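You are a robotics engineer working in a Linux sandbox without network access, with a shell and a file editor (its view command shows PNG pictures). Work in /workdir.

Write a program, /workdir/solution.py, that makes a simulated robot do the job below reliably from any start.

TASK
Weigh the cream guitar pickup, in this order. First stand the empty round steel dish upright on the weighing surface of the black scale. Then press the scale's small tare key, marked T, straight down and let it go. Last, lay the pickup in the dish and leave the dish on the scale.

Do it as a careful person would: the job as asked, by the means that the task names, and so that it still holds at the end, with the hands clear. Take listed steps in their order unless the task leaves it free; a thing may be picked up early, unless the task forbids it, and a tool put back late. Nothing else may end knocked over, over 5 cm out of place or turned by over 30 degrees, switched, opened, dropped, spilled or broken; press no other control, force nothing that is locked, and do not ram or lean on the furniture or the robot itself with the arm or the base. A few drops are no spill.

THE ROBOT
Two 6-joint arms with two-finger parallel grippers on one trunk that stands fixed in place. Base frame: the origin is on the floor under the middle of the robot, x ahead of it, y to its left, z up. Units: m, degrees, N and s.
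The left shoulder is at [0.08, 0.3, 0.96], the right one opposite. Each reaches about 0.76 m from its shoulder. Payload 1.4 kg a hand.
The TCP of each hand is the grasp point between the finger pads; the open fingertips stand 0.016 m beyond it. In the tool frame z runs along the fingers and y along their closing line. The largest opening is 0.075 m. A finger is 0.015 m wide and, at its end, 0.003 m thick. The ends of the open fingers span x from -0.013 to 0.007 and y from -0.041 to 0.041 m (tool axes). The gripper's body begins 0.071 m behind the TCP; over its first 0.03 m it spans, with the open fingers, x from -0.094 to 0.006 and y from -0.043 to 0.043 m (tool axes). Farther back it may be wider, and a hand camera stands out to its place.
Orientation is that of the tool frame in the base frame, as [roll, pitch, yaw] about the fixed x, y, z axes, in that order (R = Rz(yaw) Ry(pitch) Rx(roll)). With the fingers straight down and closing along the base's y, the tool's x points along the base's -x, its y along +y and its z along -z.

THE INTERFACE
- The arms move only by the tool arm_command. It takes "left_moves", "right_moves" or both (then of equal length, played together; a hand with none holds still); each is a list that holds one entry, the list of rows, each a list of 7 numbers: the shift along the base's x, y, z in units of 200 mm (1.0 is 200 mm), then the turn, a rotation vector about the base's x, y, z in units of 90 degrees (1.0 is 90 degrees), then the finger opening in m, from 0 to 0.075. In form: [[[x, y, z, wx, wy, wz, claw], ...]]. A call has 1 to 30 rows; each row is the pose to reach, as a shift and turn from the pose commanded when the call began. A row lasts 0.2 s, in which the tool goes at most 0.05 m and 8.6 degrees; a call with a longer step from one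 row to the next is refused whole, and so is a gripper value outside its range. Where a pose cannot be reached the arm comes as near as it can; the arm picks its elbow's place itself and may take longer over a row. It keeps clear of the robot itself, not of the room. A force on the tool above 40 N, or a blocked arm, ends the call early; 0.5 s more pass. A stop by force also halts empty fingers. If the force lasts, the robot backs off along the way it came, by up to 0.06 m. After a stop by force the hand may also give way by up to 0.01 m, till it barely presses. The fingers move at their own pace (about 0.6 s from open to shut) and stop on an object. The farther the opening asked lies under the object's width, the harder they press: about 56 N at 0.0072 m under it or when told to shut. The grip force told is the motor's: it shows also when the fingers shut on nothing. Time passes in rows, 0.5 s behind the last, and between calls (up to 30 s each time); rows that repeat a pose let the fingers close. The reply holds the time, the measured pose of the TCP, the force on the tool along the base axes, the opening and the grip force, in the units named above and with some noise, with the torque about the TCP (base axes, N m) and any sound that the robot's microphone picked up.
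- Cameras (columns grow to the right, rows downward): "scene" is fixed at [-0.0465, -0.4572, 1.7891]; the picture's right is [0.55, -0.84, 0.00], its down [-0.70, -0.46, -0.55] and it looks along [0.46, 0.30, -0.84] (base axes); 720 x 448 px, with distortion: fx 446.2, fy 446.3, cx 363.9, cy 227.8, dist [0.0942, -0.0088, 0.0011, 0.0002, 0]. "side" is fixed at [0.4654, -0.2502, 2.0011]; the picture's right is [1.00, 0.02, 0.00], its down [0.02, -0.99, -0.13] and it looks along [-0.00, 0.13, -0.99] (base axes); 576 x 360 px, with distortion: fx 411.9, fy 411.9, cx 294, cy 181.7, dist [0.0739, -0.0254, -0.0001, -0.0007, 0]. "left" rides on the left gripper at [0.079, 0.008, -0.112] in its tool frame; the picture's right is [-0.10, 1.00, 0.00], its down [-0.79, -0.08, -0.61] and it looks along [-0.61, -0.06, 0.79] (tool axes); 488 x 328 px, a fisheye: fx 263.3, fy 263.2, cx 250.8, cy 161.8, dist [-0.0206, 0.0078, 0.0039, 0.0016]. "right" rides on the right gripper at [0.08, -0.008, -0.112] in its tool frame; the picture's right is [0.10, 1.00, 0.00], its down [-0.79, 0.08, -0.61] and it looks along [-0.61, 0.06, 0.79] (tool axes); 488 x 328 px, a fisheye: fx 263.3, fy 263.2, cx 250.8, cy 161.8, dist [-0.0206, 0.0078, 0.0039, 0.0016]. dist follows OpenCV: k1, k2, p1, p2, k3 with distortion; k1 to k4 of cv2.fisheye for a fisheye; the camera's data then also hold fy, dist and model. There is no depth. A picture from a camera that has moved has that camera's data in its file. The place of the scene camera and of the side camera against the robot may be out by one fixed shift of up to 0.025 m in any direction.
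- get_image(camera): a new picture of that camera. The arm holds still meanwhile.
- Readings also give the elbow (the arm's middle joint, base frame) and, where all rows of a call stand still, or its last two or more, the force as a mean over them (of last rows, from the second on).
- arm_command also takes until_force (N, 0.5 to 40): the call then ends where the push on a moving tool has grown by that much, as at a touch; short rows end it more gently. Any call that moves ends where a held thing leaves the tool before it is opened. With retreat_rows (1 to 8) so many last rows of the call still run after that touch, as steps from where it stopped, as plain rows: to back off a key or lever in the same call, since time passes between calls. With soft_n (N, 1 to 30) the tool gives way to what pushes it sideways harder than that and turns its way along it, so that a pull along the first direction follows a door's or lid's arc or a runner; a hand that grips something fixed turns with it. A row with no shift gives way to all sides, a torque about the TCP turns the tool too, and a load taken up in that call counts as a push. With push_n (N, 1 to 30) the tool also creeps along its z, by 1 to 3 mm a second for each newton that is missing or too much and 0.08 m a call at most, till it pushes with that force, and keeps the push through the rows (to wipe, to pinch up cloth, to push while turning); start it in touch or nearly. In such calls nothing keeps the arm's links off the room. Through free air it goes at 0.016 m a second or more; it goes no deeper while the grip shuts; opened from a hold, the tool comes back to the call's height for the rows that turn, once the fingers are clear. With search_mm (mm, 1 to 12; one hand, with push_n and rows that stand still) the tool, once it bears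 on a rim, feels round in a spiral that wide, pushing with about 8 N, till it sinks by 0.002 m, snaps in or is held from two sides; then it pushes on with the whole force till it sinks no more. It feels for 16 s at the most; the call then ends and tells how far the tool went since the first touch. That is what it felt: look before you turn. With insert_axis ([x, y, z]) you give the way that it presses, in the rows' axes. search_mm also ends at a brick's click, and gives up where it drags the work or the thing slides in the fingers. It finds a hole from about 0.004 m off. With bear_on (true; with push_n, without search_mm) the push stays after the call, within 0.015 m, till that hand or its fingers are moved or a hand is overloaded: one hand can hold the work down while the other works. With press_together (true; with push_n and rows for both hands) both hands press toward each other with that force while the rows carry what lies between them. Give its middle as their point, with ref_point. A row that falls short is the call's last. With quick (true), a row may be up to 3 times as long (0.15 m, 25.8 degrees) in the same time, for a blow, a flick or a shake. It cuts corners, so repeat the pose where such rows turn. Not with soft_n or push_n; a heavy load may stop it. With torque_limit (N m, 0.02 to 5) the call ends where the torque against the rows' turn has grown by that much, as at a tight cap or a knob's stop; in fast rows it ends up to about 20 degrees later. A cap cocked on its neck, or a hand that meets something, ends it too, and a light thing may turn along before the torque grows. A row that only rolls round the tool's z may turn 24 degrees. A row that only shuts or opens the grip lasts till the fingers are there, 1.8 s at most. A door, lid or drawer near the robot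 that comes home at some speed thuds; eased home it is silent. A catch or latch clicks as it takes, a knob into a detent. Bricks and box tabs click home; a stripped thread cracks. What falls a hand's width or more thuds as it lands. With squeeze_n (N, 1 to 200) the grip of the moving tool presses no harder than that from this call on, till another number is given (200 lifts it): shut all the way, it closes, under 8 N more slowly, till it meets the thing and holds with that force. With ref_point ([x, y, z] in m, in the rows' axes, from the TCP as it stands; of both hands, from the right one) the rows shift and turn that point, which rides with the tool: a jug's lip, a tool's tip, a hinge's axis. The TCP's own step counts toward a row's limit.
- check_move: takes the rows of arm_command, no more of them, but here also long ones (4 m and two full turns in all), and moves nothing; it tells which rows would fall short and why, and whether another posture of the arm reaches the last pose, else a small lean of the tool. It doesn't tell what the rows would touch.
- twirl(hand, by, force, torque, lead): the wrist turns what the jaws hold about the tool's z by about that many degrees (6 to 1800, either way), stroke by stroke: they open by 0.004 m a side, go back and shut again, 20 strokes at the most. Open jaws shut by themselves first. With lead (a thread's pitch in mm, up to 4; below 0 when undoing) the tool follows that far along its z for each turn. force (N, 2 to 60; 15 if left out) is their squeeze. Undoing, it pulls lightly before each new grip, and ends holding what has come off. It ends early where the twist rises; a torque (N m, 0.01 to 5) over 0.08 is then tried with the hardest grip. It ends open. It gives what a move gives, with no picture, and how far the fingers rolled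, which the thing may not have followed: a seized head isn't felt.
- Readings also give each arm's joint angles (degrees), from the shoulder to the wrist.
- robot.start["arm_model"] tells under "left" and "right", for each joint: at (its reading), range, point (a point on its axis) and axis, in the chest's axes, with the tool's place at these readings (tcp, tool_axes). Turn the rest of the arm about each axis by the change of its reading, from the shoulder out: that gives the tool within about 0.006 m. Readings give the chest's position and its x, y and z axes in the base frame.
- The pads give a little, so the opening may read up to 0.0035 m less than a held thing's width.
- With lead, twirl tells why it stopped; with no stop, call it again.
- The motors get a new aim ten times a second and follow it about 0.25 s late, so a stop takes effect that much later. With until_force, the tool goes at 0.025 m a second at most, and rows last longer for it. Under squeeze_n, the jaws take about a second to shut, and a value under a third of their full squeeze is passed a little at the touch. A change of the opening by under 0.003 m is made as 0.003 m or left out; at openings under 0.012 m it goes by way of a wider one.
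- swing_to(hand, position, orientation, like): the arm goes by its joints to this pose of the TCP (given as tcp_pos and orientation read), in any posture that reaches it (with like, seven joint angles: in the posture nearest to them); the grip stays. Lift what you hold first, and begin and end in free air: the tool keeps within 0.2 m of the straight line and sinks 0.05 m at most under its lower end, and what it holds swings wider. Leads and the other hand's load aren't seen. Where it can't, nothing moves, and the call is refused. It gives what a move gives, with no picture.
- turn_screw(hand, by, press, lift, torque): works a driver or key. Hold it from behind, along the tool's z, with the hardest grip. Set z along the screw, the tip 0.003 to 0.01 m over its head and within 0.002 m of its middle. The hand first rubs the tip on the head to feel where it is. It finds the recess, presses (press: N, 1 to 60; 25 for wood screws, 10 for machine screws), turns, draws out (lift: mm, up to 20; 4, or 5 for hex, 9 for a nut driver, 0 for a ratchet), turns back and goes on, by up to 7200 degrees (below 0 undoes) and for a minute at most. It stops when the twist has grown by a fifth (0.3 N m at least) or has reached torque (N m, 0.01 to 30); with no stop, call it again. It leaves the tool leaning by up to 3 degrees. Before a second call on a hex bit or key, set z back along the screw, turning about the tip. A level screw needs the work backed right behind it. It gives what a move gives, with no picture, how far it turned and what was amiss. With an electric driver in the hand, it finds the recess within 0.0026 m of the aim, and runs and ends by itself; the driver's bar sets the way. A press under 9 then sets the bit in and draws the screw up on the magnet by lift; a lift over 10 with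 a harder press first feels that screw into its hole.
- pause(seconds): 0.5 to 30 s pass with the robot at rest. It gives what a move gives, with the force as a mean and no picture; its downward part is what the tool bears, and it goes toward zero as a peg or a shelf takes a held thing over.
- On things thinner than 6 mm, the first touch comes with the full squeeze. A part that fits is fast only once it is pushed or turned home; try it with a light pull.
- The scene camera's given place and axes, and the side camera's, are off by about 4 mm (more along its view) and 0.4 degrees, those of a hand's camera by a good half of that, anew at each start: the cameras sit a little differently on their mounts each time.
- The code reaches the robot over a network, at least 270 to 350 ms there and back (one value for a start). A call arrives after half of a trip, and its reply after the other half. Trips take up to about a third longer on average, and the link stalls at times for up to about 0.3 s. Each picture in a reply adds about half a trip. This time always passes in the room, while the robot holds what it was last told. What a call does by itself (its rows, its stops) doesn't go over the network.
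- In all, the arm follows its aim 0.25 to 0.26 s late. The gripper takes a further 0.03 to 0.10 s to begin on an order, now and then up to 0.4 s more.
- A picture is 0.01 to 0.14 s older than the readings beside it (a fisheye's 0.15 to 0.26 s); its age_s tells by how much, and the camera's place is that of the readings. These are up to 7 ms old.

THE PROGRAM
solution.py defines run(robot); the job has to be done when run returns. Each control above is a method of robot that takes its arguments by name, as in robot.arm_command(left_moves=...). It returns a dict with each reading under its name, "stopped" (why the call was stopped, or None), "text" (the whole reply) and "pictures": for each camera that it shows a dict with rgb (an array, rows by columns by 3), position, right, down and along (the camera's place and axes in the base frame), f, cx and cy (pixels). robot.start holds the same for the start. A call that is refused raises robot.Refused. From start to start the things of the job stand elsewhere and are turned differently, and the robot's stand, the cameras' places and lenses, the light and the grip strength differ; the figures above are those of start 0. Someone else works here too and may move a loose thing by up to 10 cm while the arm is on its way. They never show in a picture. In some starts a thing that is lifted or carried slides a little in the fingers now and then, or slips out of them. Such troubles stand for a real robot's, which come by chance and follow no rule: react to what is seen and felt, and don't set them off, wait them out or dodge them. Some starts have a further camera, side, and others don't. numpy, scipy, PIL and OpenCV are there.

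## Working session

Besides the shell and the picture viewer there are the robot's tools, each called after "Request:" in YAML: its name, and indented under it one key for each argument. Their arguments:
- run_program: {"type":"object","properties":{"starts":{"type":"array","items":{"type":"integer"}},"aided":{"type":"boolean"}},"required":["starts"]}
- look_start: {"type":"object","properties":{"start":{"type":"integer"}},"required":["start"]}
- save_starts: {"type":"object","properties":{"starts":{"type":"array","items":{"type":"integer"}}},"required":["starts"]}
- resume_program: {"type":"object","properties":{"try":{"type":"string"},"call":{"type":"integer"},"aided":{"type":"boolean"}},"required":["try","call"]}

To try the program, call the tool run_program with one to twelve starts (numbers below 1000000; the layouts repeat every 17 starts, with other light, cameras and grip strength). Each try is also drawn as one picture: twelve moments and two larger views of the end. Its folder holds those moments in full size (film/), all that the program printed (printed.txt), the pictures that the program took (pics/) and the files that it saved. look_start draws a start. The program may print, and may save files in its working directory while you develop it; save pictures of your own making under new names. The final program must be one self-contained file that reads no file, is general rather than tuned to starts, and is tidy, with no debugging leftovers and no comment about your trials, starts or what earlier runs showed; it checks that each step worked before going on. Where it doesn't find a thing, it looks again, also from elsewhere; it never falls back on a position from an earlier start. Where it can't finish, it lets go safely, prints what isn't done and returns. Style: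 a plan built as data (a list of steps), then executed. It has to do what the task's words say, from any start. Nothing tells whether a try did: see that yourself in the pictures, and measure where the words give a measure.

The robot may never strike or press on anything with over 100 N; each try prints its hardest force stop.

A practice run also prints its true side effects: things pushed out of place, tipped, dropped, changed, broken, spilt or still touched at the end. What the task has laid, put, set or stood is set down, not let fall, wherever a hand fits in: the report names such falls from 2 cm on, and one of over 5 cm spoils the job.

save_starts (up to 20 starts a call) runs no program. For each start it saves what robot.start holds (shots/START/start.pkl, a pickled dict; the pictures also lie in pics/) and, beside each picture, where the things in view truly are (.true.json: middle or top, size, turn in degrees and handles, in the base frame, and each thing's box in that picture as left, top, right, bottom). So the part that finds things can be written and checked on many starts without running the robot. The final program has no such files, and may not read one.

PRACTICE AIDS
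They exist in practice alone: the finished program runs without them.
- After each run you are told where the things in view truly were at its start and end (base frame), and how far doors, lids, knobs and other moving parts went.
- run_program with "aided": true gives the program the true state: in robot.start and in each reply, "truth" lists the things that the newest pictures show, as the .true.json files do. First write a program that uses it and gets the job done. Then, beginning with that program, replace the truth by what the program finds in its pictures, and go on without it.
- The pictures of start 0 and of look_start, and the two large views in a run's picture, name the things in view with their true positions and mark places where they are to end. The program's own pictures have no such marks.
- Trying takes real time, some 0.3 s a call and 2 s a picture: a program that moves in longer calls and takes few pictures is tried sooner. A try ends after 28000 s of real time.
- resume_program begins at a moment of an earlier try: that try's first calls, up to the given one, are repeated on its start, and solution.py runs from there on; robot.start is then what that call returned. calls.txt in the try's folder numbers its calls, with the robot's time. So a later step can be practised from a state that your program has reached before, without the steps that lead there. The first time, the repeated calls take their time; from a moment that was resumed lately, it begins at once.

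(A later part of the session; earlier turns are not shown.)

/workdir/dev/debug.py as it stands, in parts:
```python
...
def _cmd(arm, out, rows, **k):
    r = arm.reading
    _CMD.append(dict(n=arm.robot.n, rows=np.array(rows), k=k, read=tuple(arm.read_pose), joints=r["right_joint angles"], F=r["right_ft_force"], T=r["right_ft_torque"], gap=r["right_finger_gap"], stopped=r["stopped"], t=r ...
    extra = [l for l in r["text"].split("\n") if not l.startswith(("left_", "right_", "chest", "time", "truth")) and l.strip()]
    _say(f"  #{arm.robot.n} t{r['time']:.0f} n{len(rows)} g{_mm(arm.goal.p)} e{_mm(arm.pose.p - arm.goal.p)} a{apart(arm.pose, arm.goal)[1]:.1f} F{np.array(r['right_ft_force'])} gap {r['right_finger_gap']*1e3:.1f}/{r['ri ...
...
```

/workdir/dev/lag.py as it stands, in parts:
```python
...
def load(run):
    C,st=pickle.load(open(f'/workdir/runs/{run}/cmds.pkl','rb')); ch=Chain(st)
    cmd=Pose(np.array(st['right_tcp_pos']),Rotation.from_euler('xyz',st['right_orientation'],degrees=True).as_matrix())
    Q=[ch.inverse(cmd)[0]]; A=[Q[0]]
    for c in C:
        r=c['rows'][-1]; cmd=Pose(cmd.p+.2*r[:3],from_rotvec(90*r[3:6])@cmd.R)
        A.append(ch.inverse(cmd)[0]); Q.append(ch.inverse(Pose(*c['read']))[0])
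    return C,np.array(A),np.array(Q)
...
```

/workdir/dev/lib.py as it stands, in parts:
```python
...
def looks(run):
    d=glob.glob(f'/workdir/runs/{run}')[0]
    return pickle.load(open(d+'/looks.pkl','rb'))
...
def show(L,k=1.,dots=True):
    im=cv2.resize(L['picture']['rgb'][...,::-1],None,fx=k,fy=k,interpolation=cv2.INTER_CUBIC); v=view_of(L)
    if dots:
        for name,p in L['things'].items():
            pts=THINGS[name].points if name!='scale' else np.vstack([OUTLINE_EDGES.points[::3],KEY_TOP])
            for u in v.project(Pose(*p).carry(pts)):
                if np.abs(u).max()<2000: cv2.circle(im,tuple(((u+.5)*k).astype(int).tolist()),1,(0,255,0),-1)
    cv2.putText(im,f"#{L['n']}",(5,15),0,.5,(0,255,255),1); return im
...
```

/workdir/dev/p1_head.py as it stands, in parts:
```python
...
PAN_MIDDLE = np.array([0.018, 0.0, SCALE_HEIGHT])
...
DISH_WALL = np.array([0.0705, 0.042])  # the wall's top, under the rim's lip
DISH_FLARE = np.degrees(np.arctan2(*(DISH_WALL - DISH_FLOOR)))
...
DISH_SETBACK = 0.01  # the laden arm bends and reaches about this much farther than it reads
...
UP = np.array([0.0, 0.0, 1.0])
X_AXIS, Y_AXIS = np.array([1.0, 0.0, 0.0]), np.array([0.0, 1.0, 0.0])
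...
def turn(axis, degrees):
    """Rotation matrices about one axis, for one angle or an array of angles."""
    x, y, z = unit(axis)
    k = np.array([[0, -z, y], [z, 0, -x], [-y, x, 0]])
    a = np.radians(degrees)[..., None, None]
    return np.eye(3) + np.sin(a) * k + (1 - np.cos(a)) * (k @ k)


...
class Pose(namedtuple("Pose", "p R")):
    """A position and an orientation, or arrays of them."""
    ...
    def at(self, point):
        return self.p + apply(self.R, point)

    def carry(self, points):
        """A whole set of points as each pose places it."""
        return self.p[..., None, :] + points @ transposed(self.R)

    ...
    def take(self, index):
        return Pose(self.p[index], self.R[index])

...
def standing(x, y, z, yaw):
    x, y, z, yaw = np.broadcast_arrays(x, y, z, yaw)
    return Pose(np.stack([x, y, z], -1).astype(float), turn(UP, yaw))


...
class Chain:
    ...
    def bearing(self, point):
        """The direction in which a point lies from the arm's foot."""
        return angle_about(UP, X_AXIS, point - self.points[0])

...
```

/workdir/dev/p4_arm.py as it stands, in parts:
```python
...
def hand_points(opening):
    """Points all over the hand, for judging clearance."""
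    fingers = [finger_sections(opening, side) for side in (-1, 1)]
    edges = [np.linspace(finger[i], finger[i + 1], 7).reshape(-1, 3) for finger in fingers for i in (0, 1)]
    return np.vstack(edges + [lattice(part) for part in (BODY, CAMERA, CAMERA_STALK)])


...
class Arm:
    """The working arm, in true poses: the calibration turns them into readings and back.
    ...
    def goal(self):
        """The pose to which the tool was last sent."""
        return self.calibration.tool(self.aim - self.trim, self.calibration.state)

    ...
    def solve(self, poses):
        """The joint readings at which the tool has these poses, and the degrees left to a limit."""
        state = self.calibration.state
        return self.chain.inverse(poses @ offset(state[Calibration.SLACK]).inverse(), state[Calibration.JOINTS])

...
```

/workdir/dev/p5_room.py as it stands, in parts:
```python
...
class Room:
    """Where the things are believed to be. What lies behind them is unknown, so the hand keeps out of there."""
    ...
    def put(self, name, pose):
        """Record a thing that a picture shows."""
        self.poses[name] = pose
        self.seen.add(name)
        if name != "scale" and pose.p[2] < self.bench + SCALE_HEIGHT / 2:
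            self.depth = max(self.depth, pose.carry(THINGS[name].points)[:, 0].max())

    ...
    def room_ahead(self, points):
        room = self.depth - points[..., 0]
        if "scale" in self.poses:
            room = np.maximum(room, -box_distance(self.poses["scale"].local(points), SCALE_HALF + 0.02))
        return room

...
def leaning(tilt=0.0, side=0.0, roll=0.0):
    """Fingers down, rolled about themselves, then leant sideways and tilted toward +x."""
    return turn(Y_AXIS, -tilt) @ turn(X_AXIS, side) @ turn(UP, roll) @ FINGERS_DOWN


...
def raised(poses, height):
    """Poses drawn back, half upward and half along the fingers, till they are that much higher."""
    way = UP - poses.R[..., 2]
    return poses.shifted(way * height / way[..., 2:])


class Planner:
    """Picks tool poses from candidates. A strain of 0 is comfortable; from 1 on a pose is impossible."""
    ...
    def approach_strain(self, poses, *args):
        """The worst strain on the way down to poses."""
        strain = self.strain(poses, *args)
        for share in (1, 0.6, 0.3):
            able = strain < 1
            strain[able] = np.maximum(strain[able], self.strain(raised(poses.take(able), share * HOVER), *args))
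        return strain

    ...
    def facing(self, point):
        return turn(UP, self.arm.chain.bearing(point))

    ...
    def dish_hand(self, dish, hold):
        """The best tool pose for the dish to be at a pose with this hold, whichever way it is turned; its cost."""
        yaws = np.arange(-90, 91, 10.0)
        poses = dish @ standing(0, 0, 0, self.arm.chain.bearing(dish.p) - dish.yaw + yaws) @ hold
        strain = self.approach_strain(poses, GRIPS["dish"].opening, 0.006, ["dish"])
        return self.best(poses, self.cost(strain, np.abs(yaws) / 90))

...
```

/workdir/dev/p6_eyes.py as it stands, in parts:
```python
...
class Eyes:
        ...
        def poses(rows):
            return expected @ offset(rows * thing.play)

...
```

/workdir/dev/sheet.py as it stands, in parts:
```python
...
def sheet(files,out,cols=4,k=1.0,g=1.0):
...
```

```bash
cd /workdir/runs; cut -c1-190 010_start12/dbg.txt | sed -n 1,200p
```

```text
== survey
  #1 t2 n5 g[ 260.9 -594.5  995. ] e[ 0.4  1.4 -3.9] a0.6 F[ 0.   1.4 -2.2] gap 75.0/0   right joints allow a turn about the tool's z of: [170.0, -60.0]
  #2 t6 n12 g[ 400. -350. 1030.] e[ 0.1 -0.4 -2.8] a0.7 F[ 3.5 -0.4  2.8] gap 75.0/0   right joints allow a turn about the tool's z of: [120.0, -120.0]
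  #3 t15 n16 g[533.7 -15.8 987.5] e[-2.6 -2.   3.3] a0.3 F[-6.2 -3.7 -3. ] gap 75.0/0   right joints allow a turn about the tool's z of: [120.0, -120.0]
LOOK #4 scale_seen False weight None q [0. 0. 0. 0. 0. 0.] scale [  0.   0. 900.] 0.0 slack [0. 0. 0.]
SPOT scale [595.2  29.2 900.1] -0.2 score 0.81 ERR [0.  0.1 0. ] yaw 89.8 true tilt 0
  #5 t22 n14 g[ 510.6   -2.3 1008.8] e[ 0.7  1.5 -7.8] a0.8 F[4.7 2.5 1. ] gap 75.0/0   right joints allow a turn about the tool's z of: [50.0, -50.0]
LOOK #6 scale_seen True weight False q [-0.  -0.1  0.2  0.2  1.3 -2.1] scale [594.1  27.4 900.2] 0.8 slack [ 1.3  0.8 -0.1]
  #7 t30 n28 g[ 508.6    3.4 1009.7] e[-0.1 -0.8  2.9] a0.5 F[-5.2 -4.8 -2.3] gap 75.0/0   right joints allow a turn about the tool's z of: [40.0, -50.0]
LOOK #8 scale_seen True weight False q [ 0.1 -0.6  0.7  0.2  1.6 -1.6] scale [592.2  27.2 902. ] 0.2 slack [ 1.3 -0.5 -0.1]
  #9 t37 n19 g[ 535.  -246.5  998.1] e[ 2.   0.4 -4.8] a0.5 F[5.8 1.3 1.8] gap 75.0/0   right joints allow a turn about the tool's z of: [120.0, -120.0]
LOOK #10 scale_seen False weight None q [ 0.1 -0.6  0.7  0.2  1.6 -1.6] scale [592.2  27.2 902. ] 0.2 slack [0. 0. 0.]
SPOT pickup [ 585.3 -242.1  902. ] 162.4 score 0.83 ERR [-2.9 -2.4  0. ] yaw 0.4 true tilt 0
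== move_dish
  #11 t41 n7 g[ 552.2 -402.2  994.2] e[-0.4  1.  -2.1] a0.3 F[-0.7  0.7 -0.3] gap 75.0/0   right joints allow a turn about the tool's z of: [120.0, -120.0]
LOOK #12 scale_seen False weight None q [ 0.1 -0.6  0.7  0.2  1.6 -1.6] scale [592.2  27.2 902. ] 0.2 slack [0. 0. 0.]
SPOT dish [ 609.3 -413.8  902. ] 0.0 score 0.55 ERR [-4.9 -1.1  0. ] yaw 81.0 true tilt 0
== take
== approach
  #13 t47 n20 g[ 538.2 -382.6  987.3] e[ 1.6 -0.2  2.4] a0.6 F[ 1.2 -0.2  1.7] gap 40.0/0   right joints allow a turn about the tool's z of: [10.0, -50.0]
LOOK #14 scale_seen False weight None q [ 0.1 -0.6  0.7  0.2  1.6 -1.6] scale [592.2  27.2 902. ] 0.2 slack [0. 0. 0.]
MEASURE #14 dish score 0.58 [ 607.1 -410.3  902.7] tilt 1.0 vs expected [-2.3  3.5  0.7] [0.2 0.9 0. ] ERR [-6.8  2.3  0.7] yaw 81.0 true tilt 0
  #15 t50 n3 g[ 538.8 -388.9  961.1] e[0.3 1.7 2.2] a0.3 F[1.4 2.  0.3] gap 40.0/0   right joints allow a turn about the tool's z of: [10.0, -70.0]
  #16 t51 n1 g[ 538.8 -388.9  961.1] e[-0.1 -0.2  1.6] a0.2 F[-3.9  0.4 -0.2] gap 40.0/0   right joints allow a turn about the tool's z of: [10.0, -70.0]
 settle 1.7 trim [-0.2  0.2  0.1 -0.2 -0.1 -0.3] q [ -2.8  37.4  62.1  69.1 125.6 102.2]
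  #17 t53 n2 g[ 540.3 -396.5  939.1] e[ 0.3 -1.   4. ] a0.4 F[0.2 0.1 2.7] gap 40.0/0   right joints allow a turn about the tool's z of: [10.0, -220.0]
  #18 t54 n1 g[ 540.3 -396.5  939.1] e[-0.  -0.6 -0.1] a0.2 F[-0.9  0.3  1.4] gap 40.0/0   right joints allow a turn about the tool's z of: [10.0, -220.0]
 settle 0.6 trim [-0.2  0.5  0.4 -0.3 -0.3 -0.2] q [ -3.8  37.8  67.   63.5 125.5 101.2]
  #19 t57 n3 g[ 540.3 -396.5  939.1] e[ 2.4 -2.1  0.4] a1.1 F[-1.3  0.6  0.9] gap 2.4/59   right joints allow a turn about the tool's z of: [10.0, -220.0]
  #20 t59 n4 g[ 539.9 -385.   978.9] e[-11.7  -0.5 -16.6] a4.6 F[ 1.5 -0.7 -0.7] gap 2.4/59   right joints allow a turn about the tool's z of: [10.0, -50.0]
  #21 t60 n1 g[ 539.9 -385.   978.9] e[ -6.9   1.8 -14.2] a3.4 F[-5.  -1.7 -3.9] gap 2.4/59   right joints allow a turn about the tool's z of: [10.0, -50.0]
  #22 t62 n1 g[ 539.9 -385.   978.9] e[ -2.3   1.7 -12.4] a2.2 F[-0.8 -0.6 -5. ] gap 2.4/59   right joints allow a turn about the tool's z of: [10.0, -50.0]
  #23 t63 n1 g[ 539.9 -385.   978.9] e[ 0.6  1.5 -3.6] a0.5 F[-1.5  0.4 -3. ] gap 2.4/59   right joints allow a turn about the tool's z of: [10.0, -50.0]
 settle 3.9 trim [ 0.2 -1.4 -1.2 -1.9  1.3  1.1] q [ -2.2  38.4  57.6  73.3 125.5 103.8]
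MEASURE #24 dish score 0.55 [ 607.4 -396.1  936.6] tilt 2.3 vs expected [-0.1  0.9 -2.9] [-1.3  1.7  0. ] ERR [-5.1  2.9  0.6] yaw 76.6 true tilt 2
  #25 t70 n25 g[567.7 -38.4 978.3] e[-1.5 -4.9  5.9] a1.8 F[-6.6 -4.1 -5.6] gap 2.4/59   right joints allow a turn about the tool's z of: [50.0, -30.0]
  #26 t72 n1 g[567.7 -38.4 978.3] e[-1.5 -4.8  6. ] a1.8 F[-6.1 -4.5 -5.7] gap 2.4/59   right joints allow a turn about the tool's z of: [50.0, -30.0]
  #27 t73 n1 g[567.7 -38.4 978.3] e[-1.6  0.   0.7] a0.4 F[-5.6 -3.6 -5. ] gap 2.4/59   right joints allow a turn about the tool's z of: [50.0, -30.0]
 settle 1.8 trim [-0.  -0.5 -1.6 -2.4 -0.5  0.5] q [ 29.4  46.1  46.   54.8 108.7  62.6]
MEASURE #28 dish score 0.60 [597.1  20.  943.5] tilt 0.4 vs expected [-2.6 -2.3  1. ] [-0.1  0.1  0. ] ERR [-7.  -4.2  4.5] yaw 67.0 true tilt 0
== set_down
  #29 t75 n1 g[565.1 -35.2 967.2] e[-0.2 -1.5 -4.3] a1.2 F[ 5.3  1.5 -0.7] gap 2.4/59   right joints allow a turn about the tool's z of: [50.0, -40.0]
  #30 t77 n1 g[565.1 -35.2 967.2] e[ 0.3  1.3 -4. ] a0.6 F[ 6.   2.7 -1.3] gap 2.4/59   right joints allow a turn about the tool's z of: [50.0, -40.0]
  #31 t78 n1 g[565.1 -35.2 967.2] e[-0.7  0.9 -5.7] a0.6 F[ 6.7  3.6 -1.9] gap 2.4/59   right joints allow a turn about the tool's z of: [50.0, -40.0]
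  #32 t80 n1 g[565.1 -35.2 967.2] e[ 0.1 -0.4 -0. ] a0.5 F[ 7.2  4.3 -0.5] gap 2.4/59   right joints allow a turn about the tool's z of: [50.0, -40.0]
 settle 0.4 trim [ 0.1 -2.3 -0.7 -3.1  0.4  1.1] q [ 30.1  45.2  50.5  51.3 110.1  64.4]
  #33 t85 n18 g[569.3 -35.6 951.2] e[-5.7 -1.8  7.4] a0.7 F[-5.  -3.   0.4] gap 2.4/59   right joints allow a turn about the tool's z of: [50.0, -190.0]
  #34 t86 n2 g[569.2 -35.6 947.2] e[-5.5 -1.9 11.2] a0.7 F[0.1 0.6 3.8] gap 2.4/59   right joints allow a turn about the tool's z of: [50.0, -190.0]
== let_go
  #35 t88 n2 g[563.8 -37.5 958.4] e[-0.3 -0.1  0.6] a0.1 F[-0.4  0.2 -0.4] gap 2.4/59   right joints allow a turn about the tool's z of: [50.0, -180.0]
  #36 t90 n3 g[563.8 -37.5 958.4] e[-0.5  0.3  0.7] a0.1 F[ 0.4  0.1 -0.4] gap 27.4/0   right joints allow a turn about the tool's z of: [50.0, -180.0]
  #37 t92 n1 g[563.3 -37.2 959.1] e[ 0. -0. -0.] a0.0 F[ 0.4 -0.5  0. ] gap 27.4/0   right joints allow a turn about the tool's z of: [50.0, -180.0]
  #38 t94 n5 g[ 546.1  -35.4 1009.1] e[  1.7  -1.  -10. ] a1.0 F[-0.9 -0.1 -1.8] gap 27.4/0   right joints allow a turn about the tool's z of: [50.0, -30.0]
  #39 t98 n14 g[ 540.   -13.6 1019.4] e[-0.2 -1.  -3.9] a0.8 F[-2.9 -0.4 -1.5] gap 74.9/0   right joints allow a turn about the tool's z of: [120.0, -120.0]
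LOOK #40 scale_seen True weight None q [ 0.1 -0.6  0.6  0.3  1.6 -1.5] scale [592.6  27.2 902.2] 0.2 slack [ 0.4  0.1 -0.1]
SPOT dish [604.4  22.5 920.2] 0.0 score 0.54 ERR [ 1.9 -2.7  0. ] yaw 7.0 true tilt 0
== press_key
  #41 t101 n1 g[ 537.8   -7.6 1016.3] e[ 0.5 -3.7 -0. ] a0.7 F[-1.3 -1.3 -0.4] gap 74.9/0   right joints allow a turn about the tool's z of: [120.0, -120.0]
LOOK #42 scale_seen True weight None q [ 0.1 -0.5  0.5  0.3  1.5 -1.6] scale [592.2  28.2 902.2] 0.4 slack [ 0.3 -0.9  0.1]
SPOT scale [592.2  28.2 902.2] 0.4 score 0.48 ERR [ 0.  -0.1  0. ] yaw -89.6 true tilt 0
  #43 t104 n3 g[494.6 -34.6 989.8] e[ 1.4 -0.8  3.6] a0.9 F[ 1.9 -0.1  1.5] gap 0.0/40   right joints allow a turn about the tool's z of: [120.0, -120.0]
  #44 t106 n3 g[504.4 -28.6 964.8] e[-0.1 -1.7  3.8] a0.4 F[-9.9 -5.6 -4.5] gap 0.0/40   right joints allow a turn about the tool's z of: [120.0, -120.0]
  #45 t107 n1 g[504.4 -28.6 964.8] e[ 1.1 -0.4  0. ] a0.1 F[-6.2 -4.1 -1.9] gap 0.0/41   right joints allow a turn about the tool's z of: [120.0, -120.0]
 settle 1.2 trim [ 0.2  0.7 -0.5  0.2  0.  -0. ] q [31.3 46.4 44.4 62.8 88.5  1.6]
LOOK #46 scale_seen True weight True q [ 0.1 -0.5  0.5  0.2  1.6 -1.4] scale [592.5  28.  902.3] 0.1 slack [-0.3 -1.1  0.3]
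MEASURE #46 dish score 0.35 [605.8  27.1 915.8] tilt 0.5 vs expected [ 1.3  4.6 -4.3] [-0.4  0.4  0. ] ERR [ 3.4  1.2 -4.5] yaw 7.0 true tilt 0
  #47 t110 n1 g[504.5 -28.4 954.9] e[ 0.4 -0.3 -6.9] a0.9 F[ 1.8  0.7 -0.3] gap 0.0/40   right joints allow a turn about the tool's z of: [120.0, -120.0]
  #48 t111 n1 g[504.5 -28.4 954.9] e[ 0.5  0.8 -4. ] a0.3 F[6.1 3.  1.6] gap 0.0/41   right joints allow a turn about the tool's z of: [120.0, -120.0]
  #49 t113 n1 g[504.5 -28.4 954.9] e[-0.6  0.1 -3. ] a0.4 F[ 1.7  0.3 -1.5] gap 0.0/40   right joints allow a turn about the tool's z of: [120.0, -120.0]
  #50 t114 n1 g[504.5 -28.4 954.9] e[-0.3  0.3  2.2] a0.1 F[2.8 2.2 0.4] gap 0.0/41   right joints allow a turn about the tool's z of: [120.0, -120.0]
  #51 t116 n1 g[504.5 -28.4 954.9] e[0.2 0.6 2.4] a0.3 F[4.8 3.3 1.9] gap 0.0/41   right joints allow a turn about the tool's z of: [120.0, -120.0]
 settle 2.5 trim [ 0.  -1.   0.2 -0.2 -0.2 -0. ] q [31.5 45.2 48.3 60.1 88.4  1.7]
  #52 t117 n1 g[504.5 -28.4 946.9] e[-0.5 -0.2  0.7] a0.1 F[7.  3.2 1.4] gap 0.0/41   right joints allow a turn about the tool's z of: [120.0, -120.0]
 settle 0.9 trim [ 0.  -1.   0.2 -0.2 -0.2 -0. ] q [31.4 44.7 51.2 57.9 88.4  1.6]
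  #53 t119 n2 g[504.5 -28.4 942.9] e[0.2 0.4 1.9] a0.3 F[6.4 2.6 1.5] gap 0.0/41   right joints allow a turn about the tool's z of: [120.0, -120.0]
  #54 t120 n2 g[504.5 -28.4 938.9] e[-0.3  0.5  2.6] a0.3 F[5.4 3.1 1.9] gap 0.0/40   right joints allow a turn about the tool's z of: [120.0, -120.0]
  #55 t122 n2 g[504.5 -28.4 934.9] e[0.4 0.1 6.1] a0.7 F[5.8 3.8 1.2] gap 0.0/40   right joints allow a turn about the tool's z of: [120.0, -120.0]
  #56 t124 n2 g[504.4 -28.4 930.9] e[0.4 0.1 8.3] a0.8 F[6.1 4.3 4.1] gap 0.0/40   right joints allow a turn about the tool's z of: [120.0, -120.0] heard: click
  #57 t126 n3 g[504.5 -28.4 964.9] e[-0.4 -0.3 12.1] a1.7 F[-7.1 -3.8 -2.3] gap 0.0/40   right joints allow a turn about the tool's z of: [120.0, -120.0]
  #58 t128 n3 g[ 537.8   -6.8 1016.3] e[-0.6 -1.2 -9.5] a1.5 F[-0.9  0.6 -2.7] gap 75.0/0   right joints allow a turn about the tool's z of: [120.0, -120.0]
LOOK #59 scale_seen True weight False q [ 0.1 -0.4  0.4  0.2  1.6 -1.4] scale [592.6  28.3 902.4] 0.1 slack [ 0.6 -0.1  0.1]
SPOT scale [592.6  28.3 902.4] 0.1 score 0.58 ERR [ 0. -0.  0.] yaw -89.9 true tilt 0
== move_pickup
  #60 t132 n10 g[ 544.3 -247.5  998.5] e[ 2.3  0.8 -5.8] a0.4 F[6.7 2.  1.8] gap 75.0/0   right joints allow a turn about the tool's z of: [120.0, -120.0]
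LOOK #61 scale_seen False weight None q [ 0.1 -0.4  0.4  0.2  1.6 -1.4] scale [592.6  28.3 902.4] 0.1 slack [0. 0. 0.]
SPOT pickup [ 585.9 -241.7  902.4] 162.1 score 0.84 ERR [-2.7 -3.   0. ] yaw 0.1 true tilt 0
GRASP cost 1.8
== take
== approach
  #62 t136 n7 g[ 559.5 -233.2  971.4] e[ 0.6 -0.4 -5.4] a0.8 F[5.7 1.5 1.6] gap 58.0/0   right joints allow a turn about the tool's z of: [90.0, -140.0]
LOOK #63 scale_seen False weight None q [ 0.1 -0.4  0.4  0.2  1.6 -1.4] scale [592.6  28.3 902.4] 0.1 slack [0. 0. 0.]
MEASURE #63 pickup score 0.79 [ 580.8 -239.3  904.2] tilt 0.0 vs expected [-5.1  2.4  1.8] [ 0.   0.  -0.1] ERR [-7.8 -0.6  1.8] yaw -0.0 true tilt 0
  #64 t139 n3 g[ 565.1 -234.2  945.2] e[0.4 0.8 8.4] a0.8 F[0.4 0.4 2.8] gap 58.0/0   right joints allow a turn about the tool's z of: [90.0, -140.0]
  #65 t140 n1 g[ 565.1 -234.2  945.2] e[-0.5  0.  -3.1] a0.4 F[-0.1  0.1  1.2] gap 58.0/0   right joints allow a turn about the tool's z of: [90.0, -140.0]
  #66 t142 n1 g[ 565.1 -234.2  945.2] e[-0.6 -0.8 -2.8] a0.4 F[-1.5 -1.3 -0.7] gap 58.0/0   right joints allow a turn about the tool's z of: [90.0, -140.0]
  #67 t143 n1 g[ 565.1 -234.2  945.2] e[-0.8 -0.9 -2.9] a0.4 F[-2.9 -1.7 -1.2] gap 58.0/0   right joints allow a turn about the tool's z of: [90.0, -140.0]
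  #68 t145 n1 g[ 565.1 -234.2  945.2] e[-0.2 -0.7 -2.1] a0.4 F[-1.6 -0.2 -0.5] gap 58.0/0   right joints allow a turn about the tool's z of: [90.0, -140.0]
 settle 2.2 trim [ 0.1  0.3 -0.5  0.1  0.2  0.2] q [ 12.   27.4  86.6  26.2 109.1  24.3]
  #69 t146 n2 g[ 573.6 -237.   923.2] e[1.9 2.4 8. ] a1.1 F[-0.6  0.4  1.4] gap 58.0/0   right joints allow a turn about the tool's z of: [90.0, -140.0]
  #70 t148 n1 g[ 573.6 -237.   923.2] e[-0.3  0.  -2.4] a0.3 F[-4.4 -0.1  0.1] gap 58.0/0   right joints allow a turn about the tool's z of: [90.0, -140.0]
  #71 t149 n1 g[ 573.6 -237.   923.2] e[ 0.2  0.  -2.9] a0.1 F[2.3 1.5 2. ] gap 58.0/0   right joints allow a turn about the tool's z of: [90.0, -140.0]
 settle 2.8 trim [-0.2  0.5  0.1 -0.1 -0.3 -0.4] q [ 11.5  30.2  87.8  21.8 108.5  23.7]
  #72 t151 n3 g[ 573.6 -237.   923.2] e[-0.8 -0.3 -3.3] a0.4 F[0.2 1.  0.2] gap 35.0/59   right joints allow a turn about the tool's z of: [90.0, -140.0]
  #73 t154 n4 g[ 558.2 -232.5  958.2] e[ -4.9  -3.1 -21.4] a3.0 F[-0.4 -1.6 -4.1] gap 35.0/59   right joints allow a turn about the tool's z of: [90.0, -140.0]
  #74 t155 n1 g[ 558.2 -232.5  958.2] e[ -2.1  -1.7 -11.9] a2.0 F[ 1.3 -0.4 -2.6] gap 35.0/58   right joints allow a turn about the tool's z of: [90.0, -140.0]
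  #75 t156 n1 g[ 558.2 -232.5  958.2] e[-1.9 -0.4 -1.3] a0.6 F[ 1.  -0.9 -2.9] gap 35.0/59   right joints allow a turn about the tool's z of: [90.0, -140.0]
 settle 2.4 trim [ 0.2 -1.2 -0.5 -0.5  0.5  0.2] q [ 12.3  25.6  85.7  29.6 108.6  24.4]
  #76 t161 n17 g[ 578.6    7.4 1002.1] e[-0.6 -3.2 11.5] a1.2 F[-5.5 -3.3 -3. ] gap 35.0/59   right joints allow a turn about the tool's z of: [110.0, -120.0]
  #77 t163 n1 g[ 578.6    7.4 1002.1] e[-0.6 -3.2 11.5] a1.2 F[-5.4 -2.6 -3.9] gap 35.0/59   right joints allow a turn about the tool's z of: [110.0, -120.0]
  #78 t164 n1 g[ 578.6    7.4 1002.1] e[-0.3 -0.4  3.7] a0.3 F[-5.  -4.  -2.3] gap 35.0/59   right joints allow a turn about the tool's z of: [120.0, -120.0]
 settle 3.7 trim [ 0.3 -0.2 -0.4 -0.9 -0.1 -0.2] q [30.6 46.7 43.6 42.4 88.6  1.6]
MEASURE #79 dish score 0.54 [605.9  26.3 921.8] tilt 2.3 vs expected [1.4 3.8 1.6] [ 1.5 -1.8  0. ] ERR [ 2.6 -0.6  1.4] yaw 7.0 true tilt 0
== set_down
  #80 t167 n4 g[594.2  19.5 965.7] e[-1.9 -1.1  2.6] a0.3 F[-3.3 -1.9 -0.9] gap 35.0/58   right joints allow a turn about the tool's z of: [110.0, -120.0]
  #81 t168 n1 g[594.2  19.5 965.7] e[0.5 0.8 3.5] a0.5 F[-3.1 -1.7  0. ] gap 35.0/59   right joints allow a turn about the tool's z of: [110.0, -120.0]
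  #82 t170 n1 g[594.2  19.5 965.7] e[ 0.9  1.  -0.9] a0.3 F[ 0.3 -1.1 -0.3] gap 35.0/59   right joints allow a turn about the tool's z of: [110.0, -120.0]
 settle 1.6 trim [ 0.2  0.1  0.4 -1.8 -0.1 -0.2] q [30.8 52.3 43.  37.3 88.6  1.6]
  #83 t172 n6 g[598.7  22.2 949.7] e[-1.1 -1.2  6.6] a0.3 F[-5.7 -3.5 -0.4] gap 35.0/59   right joints allow a turn about the tool's z of: [110.0, -120.0]
  #84 t174 n2 g[598.7  22.2 945.7] e[ 1.6  0.6 11.1] a1.2 F[0.9 0.6 2.7] gap 35.0/59   right joints allow a turn about the tool's z of: [110.0, -120.0]
== let_go
  #85 t176 n1 g[600.4  22.8 956.8] e[ 0.3 -0.1  0.7] a0.1 F[ 0.   0.2 -0.8] gap 35.0/58   right joints allow a turn about the tool's z of: [110.0, -120.0]
  #86 t178 n3 g[600.4  22.8 956.8] e[ 0.3 -0.3  0.7] a0.1 F[-0.5  0.3  0.8] gap 46.0/0   right joints allow a turn about the tool's z of: [110.0, -120.0]
  #87 t179 n1 g[600.7  22.5 957.5] e[ 0.  -0.1 -0. ] a0.0 F[-1.7 -2.2 -1.6] gap 46.0/0   right joints allow a turn about the tool's z of: [110.0, -120.0]
  #88 t181 n5 g[ 581.4   11.1 1007.5] e[  0.8   0.1 -14. ] a1.3 F[ 0.8  0.2 -2.6] gap 46.0/0   right joints allow a turn about the tool's z of: [110.0, -120.0]
  #89 t183 n3 g[ 527.4  -25.4 1031.6] e[ 1.8  1.9 -6.2] a0.3 F[4.2 4.4 2.1] gap 75.0/0   right joints allow a turn about the tool's z of: [120.0, -120.0]
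LOOK #90 scale_seen False weight None q [ 0.1 -0.4  0.4  0.2  1.6 -1.4] scale [592.6  28.3 902.4] 0.1 slack [0. 0. 0.]
SPOT dish [605.4  20.8 920.4] 0.0 score 0.49 ERR [ 2.8 -5.6  0. ] yaw 7.0 true tilt 0
  #91 t186 n1 g[ 531.2  -21.3 1031.8] e[-0.8 -0.2  4.7] a0.9 F[-5.5 -3.2 -1.8] gap 75.0/0   right joints allow a turn about the tool's z of: [120.0, -120.0]
LOOK #92 scale_seen True weight None q [ 0.2 -0.4  0.4  0.2  1.6 -1.4] scale [594.1  27.7 902.2] -0.2 slack [-0.3  0.  -0.3]
SPOT pickup [618.6  33.4 934.4] 29.6 score 0.87 ERR [2.5 0.8 0.2] yaw -0.4 true tilt 0
== withdraw
  #93 t191 n15 g[ 400. -350. 1030.] e[ 1.8  0.6 -1.9] a0.2 F[3.  0.1 0.7] gap 75.0/0   right joints allow a turn about the tool's z of: [120.0, -120.0]
```

```bash
cd /workdir/dev; sed -i 's/("left_", "right_", "chest", "time", "truth")/("left_", "right_", "right joints", "left joints", "chest", "time", "truth")/' debug.py; cd ../runs; grep -v "^  #" 010_start4/dbg.txt | cut -c1-170 | sed -n 18,40p; grep -v "^  #" 010_start14/dbg.txt | cut -c1-170 | sed -n 18,40p;  grep -v "^  #" 010_start16/dbg.txt | cut -c1-170 | sed -n 8,36p; cd ../dev; python3 - <<'E'
from lib import *
a=looks('010_start4'); b=looks('010_start14')
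print([L['n'] for L in a][:14],[L['n'] for L in b][:14])
sheet([show(L) for L in a[8:14]+b[8:14]],'/workdir/view/s.png',4)
E
```

```text
MEASURE #27 dish score 0.58 [ 613.8 -355.4  936.6] tilt 1.7 vs expected [ 1.6 -4.5 -1.8] [-0.4  3.2  0. ] ERR [ 3.6 -0.8  1.8] yaw -25.6 true tilt 3
 settle 0.8 trim [ 0.4 -0.3 -1.8 -1.8  0.4  0.7] q [ 30.2  37.4  57.8  67.4 109.3  91.5]
MEASURE #31 dish score 0.62 [555.8 -26.8 945.4] tilt 0.8 vs expected [-8.  -2.2  2.9] [ 0.6  0.6 -0. ] ERR [-5.8 -1.1  5.5] yaw -34.2 true tilt 1
== set_down
 settle 2.4 trim [ 0.2 -0.1 -0.9 -2.4  0.6  1.1] q [ 31.1  38.7  59.2  65.2 110.6  93.5]
== let_go
LOOK #41 scale_seen False weight None q [-0.1 -0.6  0.2  0.1 -0.2 -2.4] scale [554.8 -19.8 901.8] 0.0 slack [0. 0. 0.]
SPOT dish [569.2 -23.5 919.8] 0.0 score 0.56 ERR [ 2.3 -3.7  0. ] yaw -62.0 true tilt 0
== press_key
LOOK #43 scale_seen False weight None q [-0.1 -0.6  0.2  0.1 -0.2 -2.4] scale [554.8 -19.8 901.8] 0.0 slack [0. 0. 0.]
SPOT scale None
LOOK #48 scale_seen True weight None q [-0.  -0.5  0.1  0.2 -0.2 -2.3] scale [555.1 -19.5 901.5] -0.0 slack [ 0.3  0.3 -0.7]
SPOT scale [555.1 -19.5 901.5] -0.0 score 0.35 ERR [0. 0. 0.] yaw 90.0 true tilt 0
LOOK #50 scale_seen False weight None q [-0.  -0.5  0.1  0.2 -0.2 -2.3] scale [555.1 -19.5 901.5] -0.0 slack [0. 0. 0.]
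SPOT scale None
LOOK #52 scale_seen True weight True q [-0.1 -0.4 -0.1  0.2 -0.1 -2.3] scale [555.3 -19.6 901.6] -0.1 slack [-0.2 -0.3 -0. ]
SPOT scale [555.3 -19.6 901.6] -0.1 score 0.71 ERR [0. 0. 0.] yaw 89.9 true tilt 0
LOOK #54 scale_seen False weight None q [-0.1 -0.4 -0.1  0.2 -0.1 -2.3] scale [555.3 -19.6 901.6] -0.1 slack [0. 0. 0.]
SPOT scale None
LOOK #56 scale_seen True weight True q [-0.  -0.1 -0.2  0.2 -0.1 -2.3] scale [556.1 -18.8 900.4] -0.1 slack [-0.3  0.8 -0.1]
SPOT scale [556.1 -18.8 900.4] -0.1 score 0.41 ERR [0. 0. 0.] yaw 89.9 true tilt 0
LOOK #58 scale_seen False weight None q [-0.  -0.1 -0.2  0.2 -0.1 -2.3] scale [556.1 -18.8 900.4] -0.1 slack [0. 0. 0.]
SPOT scale None
MEASURE #26 dish score 0.53 [ 610.7 -481.4  940.8] tilt 4.3 vs expected [ -5.3  -2.5 -12. ] [ 2.9  5.  -0.1] ERR [-1.2  2.5  3.3] yaw -4.5 true tilt 5
 settle 3.4 trim [ 0.2 -1.  -1.1 -2.7  0.7  0.7] q [ 26.9  35.9  58.   61.9 113.3  93. ]
MEASURE #30 dish score 0.56 [573.2 -66.  945.9] tilt 1.6 vs expected [-9.4 -0.9  0.8] [0.3 1.9 0. ] ERR [-15.7  -1.8   8.5] yaw -16.7 true tilt 0
== set_down
 settle 2.0 trim [ 0.3 -0.6 -0.5 -3.   1.1  1.1] q [ 28.   36.6  60.6  58.6 115.6  96.4]
== let_go
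LOOK #40 scale_seen False weight None q [-0.3 -1.   2.3  2.6 -1.4 -4.5] scale [574.4 -62.4 901.4] 0.0 slack [0. 0. 0.]
SPOT dish [598.4 -66.1 919.4] 0.0 score 0.56 ERR [ 1.  -3.7  0. ] yaw -39.0 true tilt 0
== press_key
LOOK #42 scale_seen True weight None q [-0.2 -1.1  2.5  2.5 -1.4 -4.4] scale [573.4 -60.8 901.8] 0.2 slack [ 0.7 -0.7  0.3]
SPOT scale [573.4 -60.8 901.8] 0.2 score 0.50 ERR [ 0.  -0.1  0. ] yaw -89.8 true tilt 0
 settle 2.0 trim [-0.1  0.3  0.3 -0.4  0.1  0.1] q [23.6 41.6 50.5 67.2 91.5  4.7]
LOOK #47 scale_seen True weight True q [-0.3 -1.1  2.5  2.5 -1.5 -4.5] scale [574.1 -61.9 902.1] 0.1 slack [0.  0.9 0.6]
== press_key TROUBLE the dish is not where it was
== recover
== move_dish
LOOK #51 scale_seen False weight None q [-0.3 -1.1  2.5  2.5 -1.5 -4.5] scale [574.1 -61.9 902.1] 0.1 slack [0. 0. 0.]
SPOT dish [598.2 -64.7 920.1] 0.0 score 0.55 ERR [ 1.1 -2.9  0. ] yaw -39.0 true tilt 0
== press_key
LOOK #53 scale_seen True weight None q [-0.2 -1.2  2.5  2.5 -1.5 -4.5] scale [573.2 -60.5 902.4] 0.3 slack [ 0.6 -1.   0.3]
SPOT scale [573.2 -60.5 902.4] 0.3 score 0.48 ERR [ 0.  -0.1  0. ] yaw -89.7 true tilt 0
 settle 1.8 trim [-0.2  0.4 -0.3  0.1  0.1  0. ] q [23.6 40.8 51.1 67.2 91.4  4.5]
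LOOK #57 scale_seen True weight True q [-0.3 -1.2  2.5  2.5 -1.6 -4.6] scale [573.7 -61.9 902.6] 0.2 slack [-0.4  1.5  0.1]
== move_dish
LOOK #12 scale_seen False weight None q [-0.1 -0.4  0.5  0.1 -1.3  1. ] scale [645.  -12.7 901.6] 0.7 slack [0. 0. 0.]
SPOT dish [ 566.2 -357.4  901.6] 0.0 score 0.60 ERR [-2.8 -2.9  0. ] yaw -84.0 true tilt 0
== take
== approach
LOOK #14 scale_seen True weight True q [-0.1  0.3 -0.5  0.1 -1.9  0.5] scale [646.9  -9.1 901.6] 1.4 slack [ 0.3 -0.4  0.1]
MEASURE #14 dish score 0.66 [ 574.6 -359.   905.8] tilt 1.5 vs expected [ 8.4 -1.6  4.2] [-0.  -1.5  0. ] ERR [ 3.2 -8.3  4.3] yaw -84.0 true tilt 0
 settle 1.1 trim [ 0.1  0.1  0.5 -0.6 -0.1  0.3] q [ -16.3   20.7   88.9   54.4   53.3 -102.7]
 settle 3.5 trim [ 0.1  0.6 -0.1  0.1  0.2 -0. ] q [ -15.3   21.8   93.2   48.5   53.6 -101.2]
 settle 2.8 trim [-0.2 -1.7 -1.2 -2.  -1.4 -1. ] q [ -17.1   20.4   87.1   58.2   53.9 -103.5]
MEASURE #25 dish score 0.59 [ 563.8 -370.2  937.8] tilt 3.7 vs expected [-0.6  1.4 -0.5] [ 0.5 -3.1  0. ] ERR [ 2.6 -7.5  3.2] yaw -82.2 true tilt 2
== move_dish TROUBLE there is no way to set the dish down
== recover
== set_down
 settle 1.3 trim [ 0.  -0.8 -0.5 -2.8 -1.5 -0.8] q [ -16.    21.    91.7   51.5   53.4 -102.2]
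== let_go
== move_dish
LOOK #36 scale_seen False weight None q [-0.1  0.3 -0.5  0.1 -1.9  0.5] scale [646.9  -9.1 901.6] 1.4 slack [0. 0. 0.]
SPOT dish [ 563.9 -360.4  901.6] 0.0 score 0.58 ERR [ 1.  -5.7  0. ] yaw -82.0 true tilt 0
== take
== approach
LOOK #38 scale_seen True weight True q [-0.2  0.5 -0.8 -0.1 -2.2  0.1] scale [647.7  -7.5 901.8] 1.8 slack [ 0.3 -0.2  0.1]
MEASURE #38 dish score 0.67 [ 569.5 -364.2  906.9] tilt 1.2 vs expected [ 5.5 -3.8  5.3] [ 0.3 -1.2  0. ] ERR [  5.3 -11.3   5.1] yaw -82.0 true tilt 0
 settle 2.2 trim [-0.2  0.2 -0.5  0.6 -0.4 -0.4] q [ -17.3   20.3   89.6   55.6   53.2 -102.9]
 settle 2.9 trim [ 0.2  0.5 -0.1  0.2  0.3  0.2] q [ -16.1   21.1   93.6   49.8   53.5 -101.1]
 settle 0.9 trim [-0.2 -1.7 -1.6 -2.1 -2.  -1. ] q [ -18.1   19.7   87.4   59.2   53.  -103.7]
MEASURE #53 dish score 0.58 [ 560.2 -372.4  940.5] tilt 3.9 vs expected [-0.1  2.9 -0.7] [-0.4 -3.  -0. ] ERR [  4.1 -10.4   3.7] yaw -81.0 true tilt 1
== move_dish TROUBLE there is no way to set the dish down
== recover
[4, 6, 8, 10, 12, 14, 27, 31, 41, 43, 48, 50, 52, 54] [4, 6, 8, 10, 12, 14, 26, 30, 40, 42, 47, 51, 53, 57]
```

View /workdir/view/s.png

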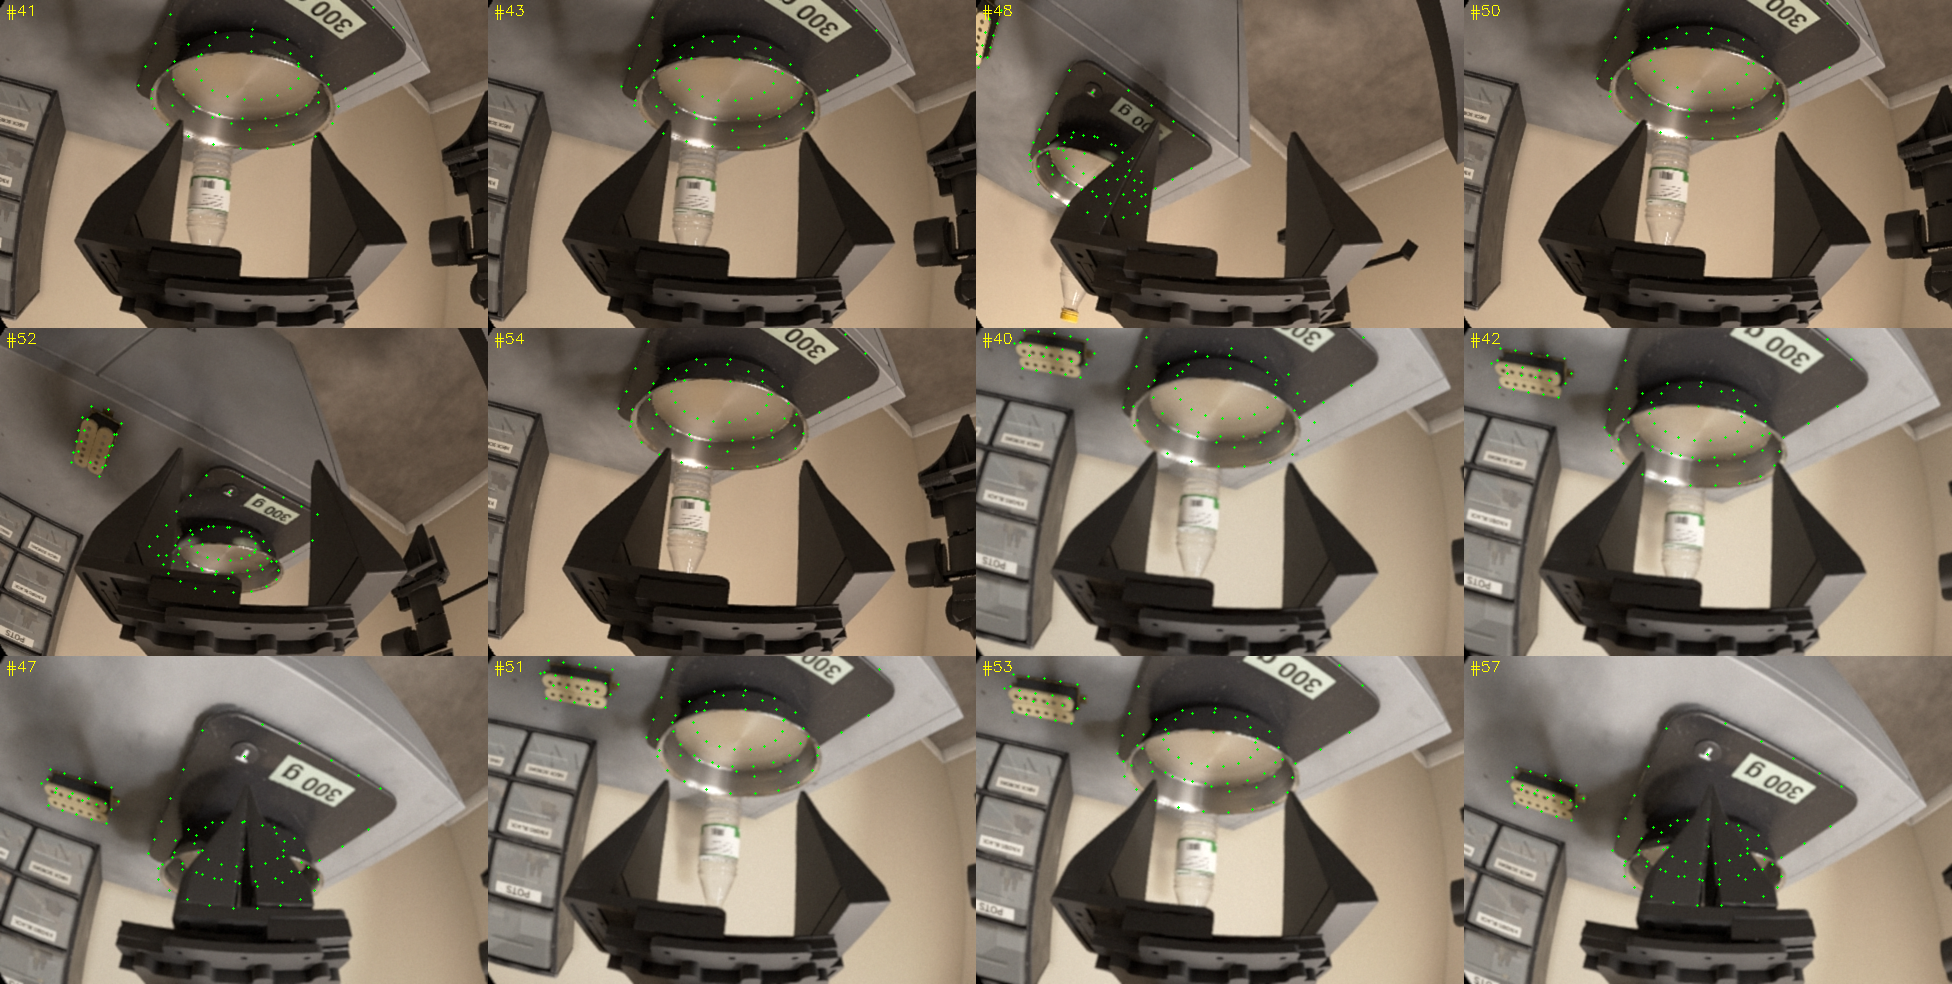

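```bash
cd /workdir/dev; cat > t_16.py <<'E'
from lib import *
import types,kin
d,T=kin.load(16); arm=Arm(types.SimpleNamespace(start=d)); room=Room(); pl=Planner(arm,room)
L=[L for L in looks('010_start16') if L['n']==25][0]
arm.calibration.state=L['state']
for k,v in L['things'].items(): room.put(k,Pose(*v))
room.bench=L['state'][14]
pan=room.poses['scale'].at(PAN_MIDDLE); goal=standing(*pan-DISH_SETBACK*pl.facing(pan)[:,0],0)
wall = np.array([-DISH_WALL[0], 0, DISH_WALL[1]]) + 0.007 * leaning(DISH_FLARE)[:, 2]
for roll in (-90,90):
  for lean in (20,28,35,40):
    for extra in (0,4,8):
        hold = Pose(wall, turn(Y_AXIS, -DISH_FLARE - extra) @ turn(UP, roll) @ leaning(lean))
        yaws=np.arange(-90,91,10.); poses=goal@standing(0,0,0,arm.chain.bearing(goal.p)+yaws)@hold
        q,sp=arm.solve(poses); st=pl.approach_strain(poses,.04,.006,['dish']); i=st.argmin()
        sp2=arm.solve(raised(poses,.05))[1]
        pts=poses.take(i).carry(hand_points(.04))
        print(roll,lean,extra,'here %.1f'%pl.dish_hand(room.poses['dish'],hold)[1],'yaw',yaws[i],'strain %.2f'%st[i],'spare %.1f %.1f'%(sp[i],sp2[i]),'q',q[i].round(0),'low %.0f'%(pts[:,2].min()*1e3-900),'ahead %.0f'%(room.room_ahead(pts).min()*1e3))
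E
python3 t_16.py
```

```text
-90 20 0 here 0.0 yaw -10.0 strain 2.29 spare -6.5 -8.0 q [ 29.  66.  14.  91. 115. 104.] low 32 ahead 72
-90 20 4 here 0.0 yaw -20.0 strain 2.29 spare -6.5 -9.5 q [ 32.  66.  14.  92. 118. 117.] low 31 ahead 90
-90 20 8 here 0.0 yaw -20.0 strain 2.29 spare -6.5 -6.5 q [ 32.  66.  14.  89. 120. 117.] low 30 ahead 95
-90 28 0 here 0.0 yaw -10.0 strain 2.29 spare -6.5 -11.2 q [ 32.  66.  14.  94. 123. 107.] low 32 ahead 77
-90 28 4 here 0.0 yaw -10.0 strain 2.29 spare -6.5 -8.0 q [ 32.  66.  14.  90. 124. 108.] low 31 ahead 84
-90 28 8 here 0.0 yaw 30.0 strain 1.02 spare -0.1 -6.5 q [ 22.  59.  27.  60. 104.  58.] low 30 ahead 39
-90 35 0 here 0.0 yaw 0.0 strain 2.29 spare -6.5 -7.0 q [ 32.  66.  14.  89. 128.  97.] low 33 ahead 72
-90 35 4 here 0.0 yaw -10.0 strain 2.29 spare -6.5 -11.6 q [ 34.  67.  14.  94. 131. 112.] low 31 ahead 89
-90 35 8 here 0.0 yaw 40.0 strain 0.45 spare 5.1 2.7 q [ 22.  52.  43.  46. 103.  48.] low 30 ahead 38
-90 40 0 here 0.0 yaw 30.0 strain 1.48 spare -2.4 -6.5 q [ 27.  63.  20.  64. 120.  57.] low 33 ahead 49
-90 40 4 here 0.0 yaw 40.0 strain 0.33 spare 5.6 3.3 q [ 24.  51.  45.  44. 110.  47.] low 32 ahead 43
-90 40 8 here 0.0 yaw 30.0 strain 0.00 spare 8.1 6.0 q [ 26.  47.  52.  41. 116.  59.] low 31 ahead 58
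90 20 0 here 0.0 yaw -90.0 strain 2.29 spare -6.5 -6.5 q [ 36.  69.  14.  79. 108.   4.] low 32 ahead 32
90 20 4 here 0.0 yaw -90.0 strain 2.29 spare -6.5 -6.5 q [ 36.  69.  14.  79. 112.   4.] low 31 ahead 35
90 20 8 here 0.0 yaw -90.0 strain 2.29 spare -6.5 -6.5 q [ 37.  70.  14.  79. 116.   3.] low 30 ahead 35
90 28 0 here 0.0 yaw -90.0 strain 2.29 spare -6.5 -6.5 q [ 36.  69.  14.  71. 109.   2.] low 32 ahead 45
90 28 4 here 0.0 yaw -90.0 strain 2.29 spare -6.5 -6.5 q [ 37.  69.  14.  71. 113.   1.] low 31 ahead 44
90 28 8 here 0.0 yaw -20.0 strain 1.27 spare -1.4 -6.5 q [ 27.  60.  24.  66.  73. -70.] low 30 ahead 88
90 35 0 here 0.0 yaw -90.0 strain 2.29 spare -6.5 -6.5 q [ 36.  68.  14.  64. 109.  -0.] low 33 ahead 55
90 35 4 here 0.0 yaw -40.0 strain 1.12 spare -0.6 -6.5 q [ 29.  60.  26.  58.  78. -48.] low 31 ahead 91
90 35 8 here 0.0 yaw -40.0 strain 0.58 spare 4.6 2.1 q [ 30.  53.  42.  47.  80. -49.] low 30 ahead 94
90 40 0 here 0.0 yaw -90.0 strain 2.29 spare -6.5 -6.5 q [ 36.  69.  14.  58. 109.  -2.] low 33 ahead 57
90 40 4 here 0.0 yaw -40.0 strain 0.45 spare 5.1 2.7 q [ 28.  52.  43.  45.  73. -48.] low 32 ahead 94
90 40 8 here 0.0 yaw -50.0 strain 0.00 spare 6.9 5.8 q [ 31.  50.  48.  38.  84. -40.] low 31 ahead 90
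```

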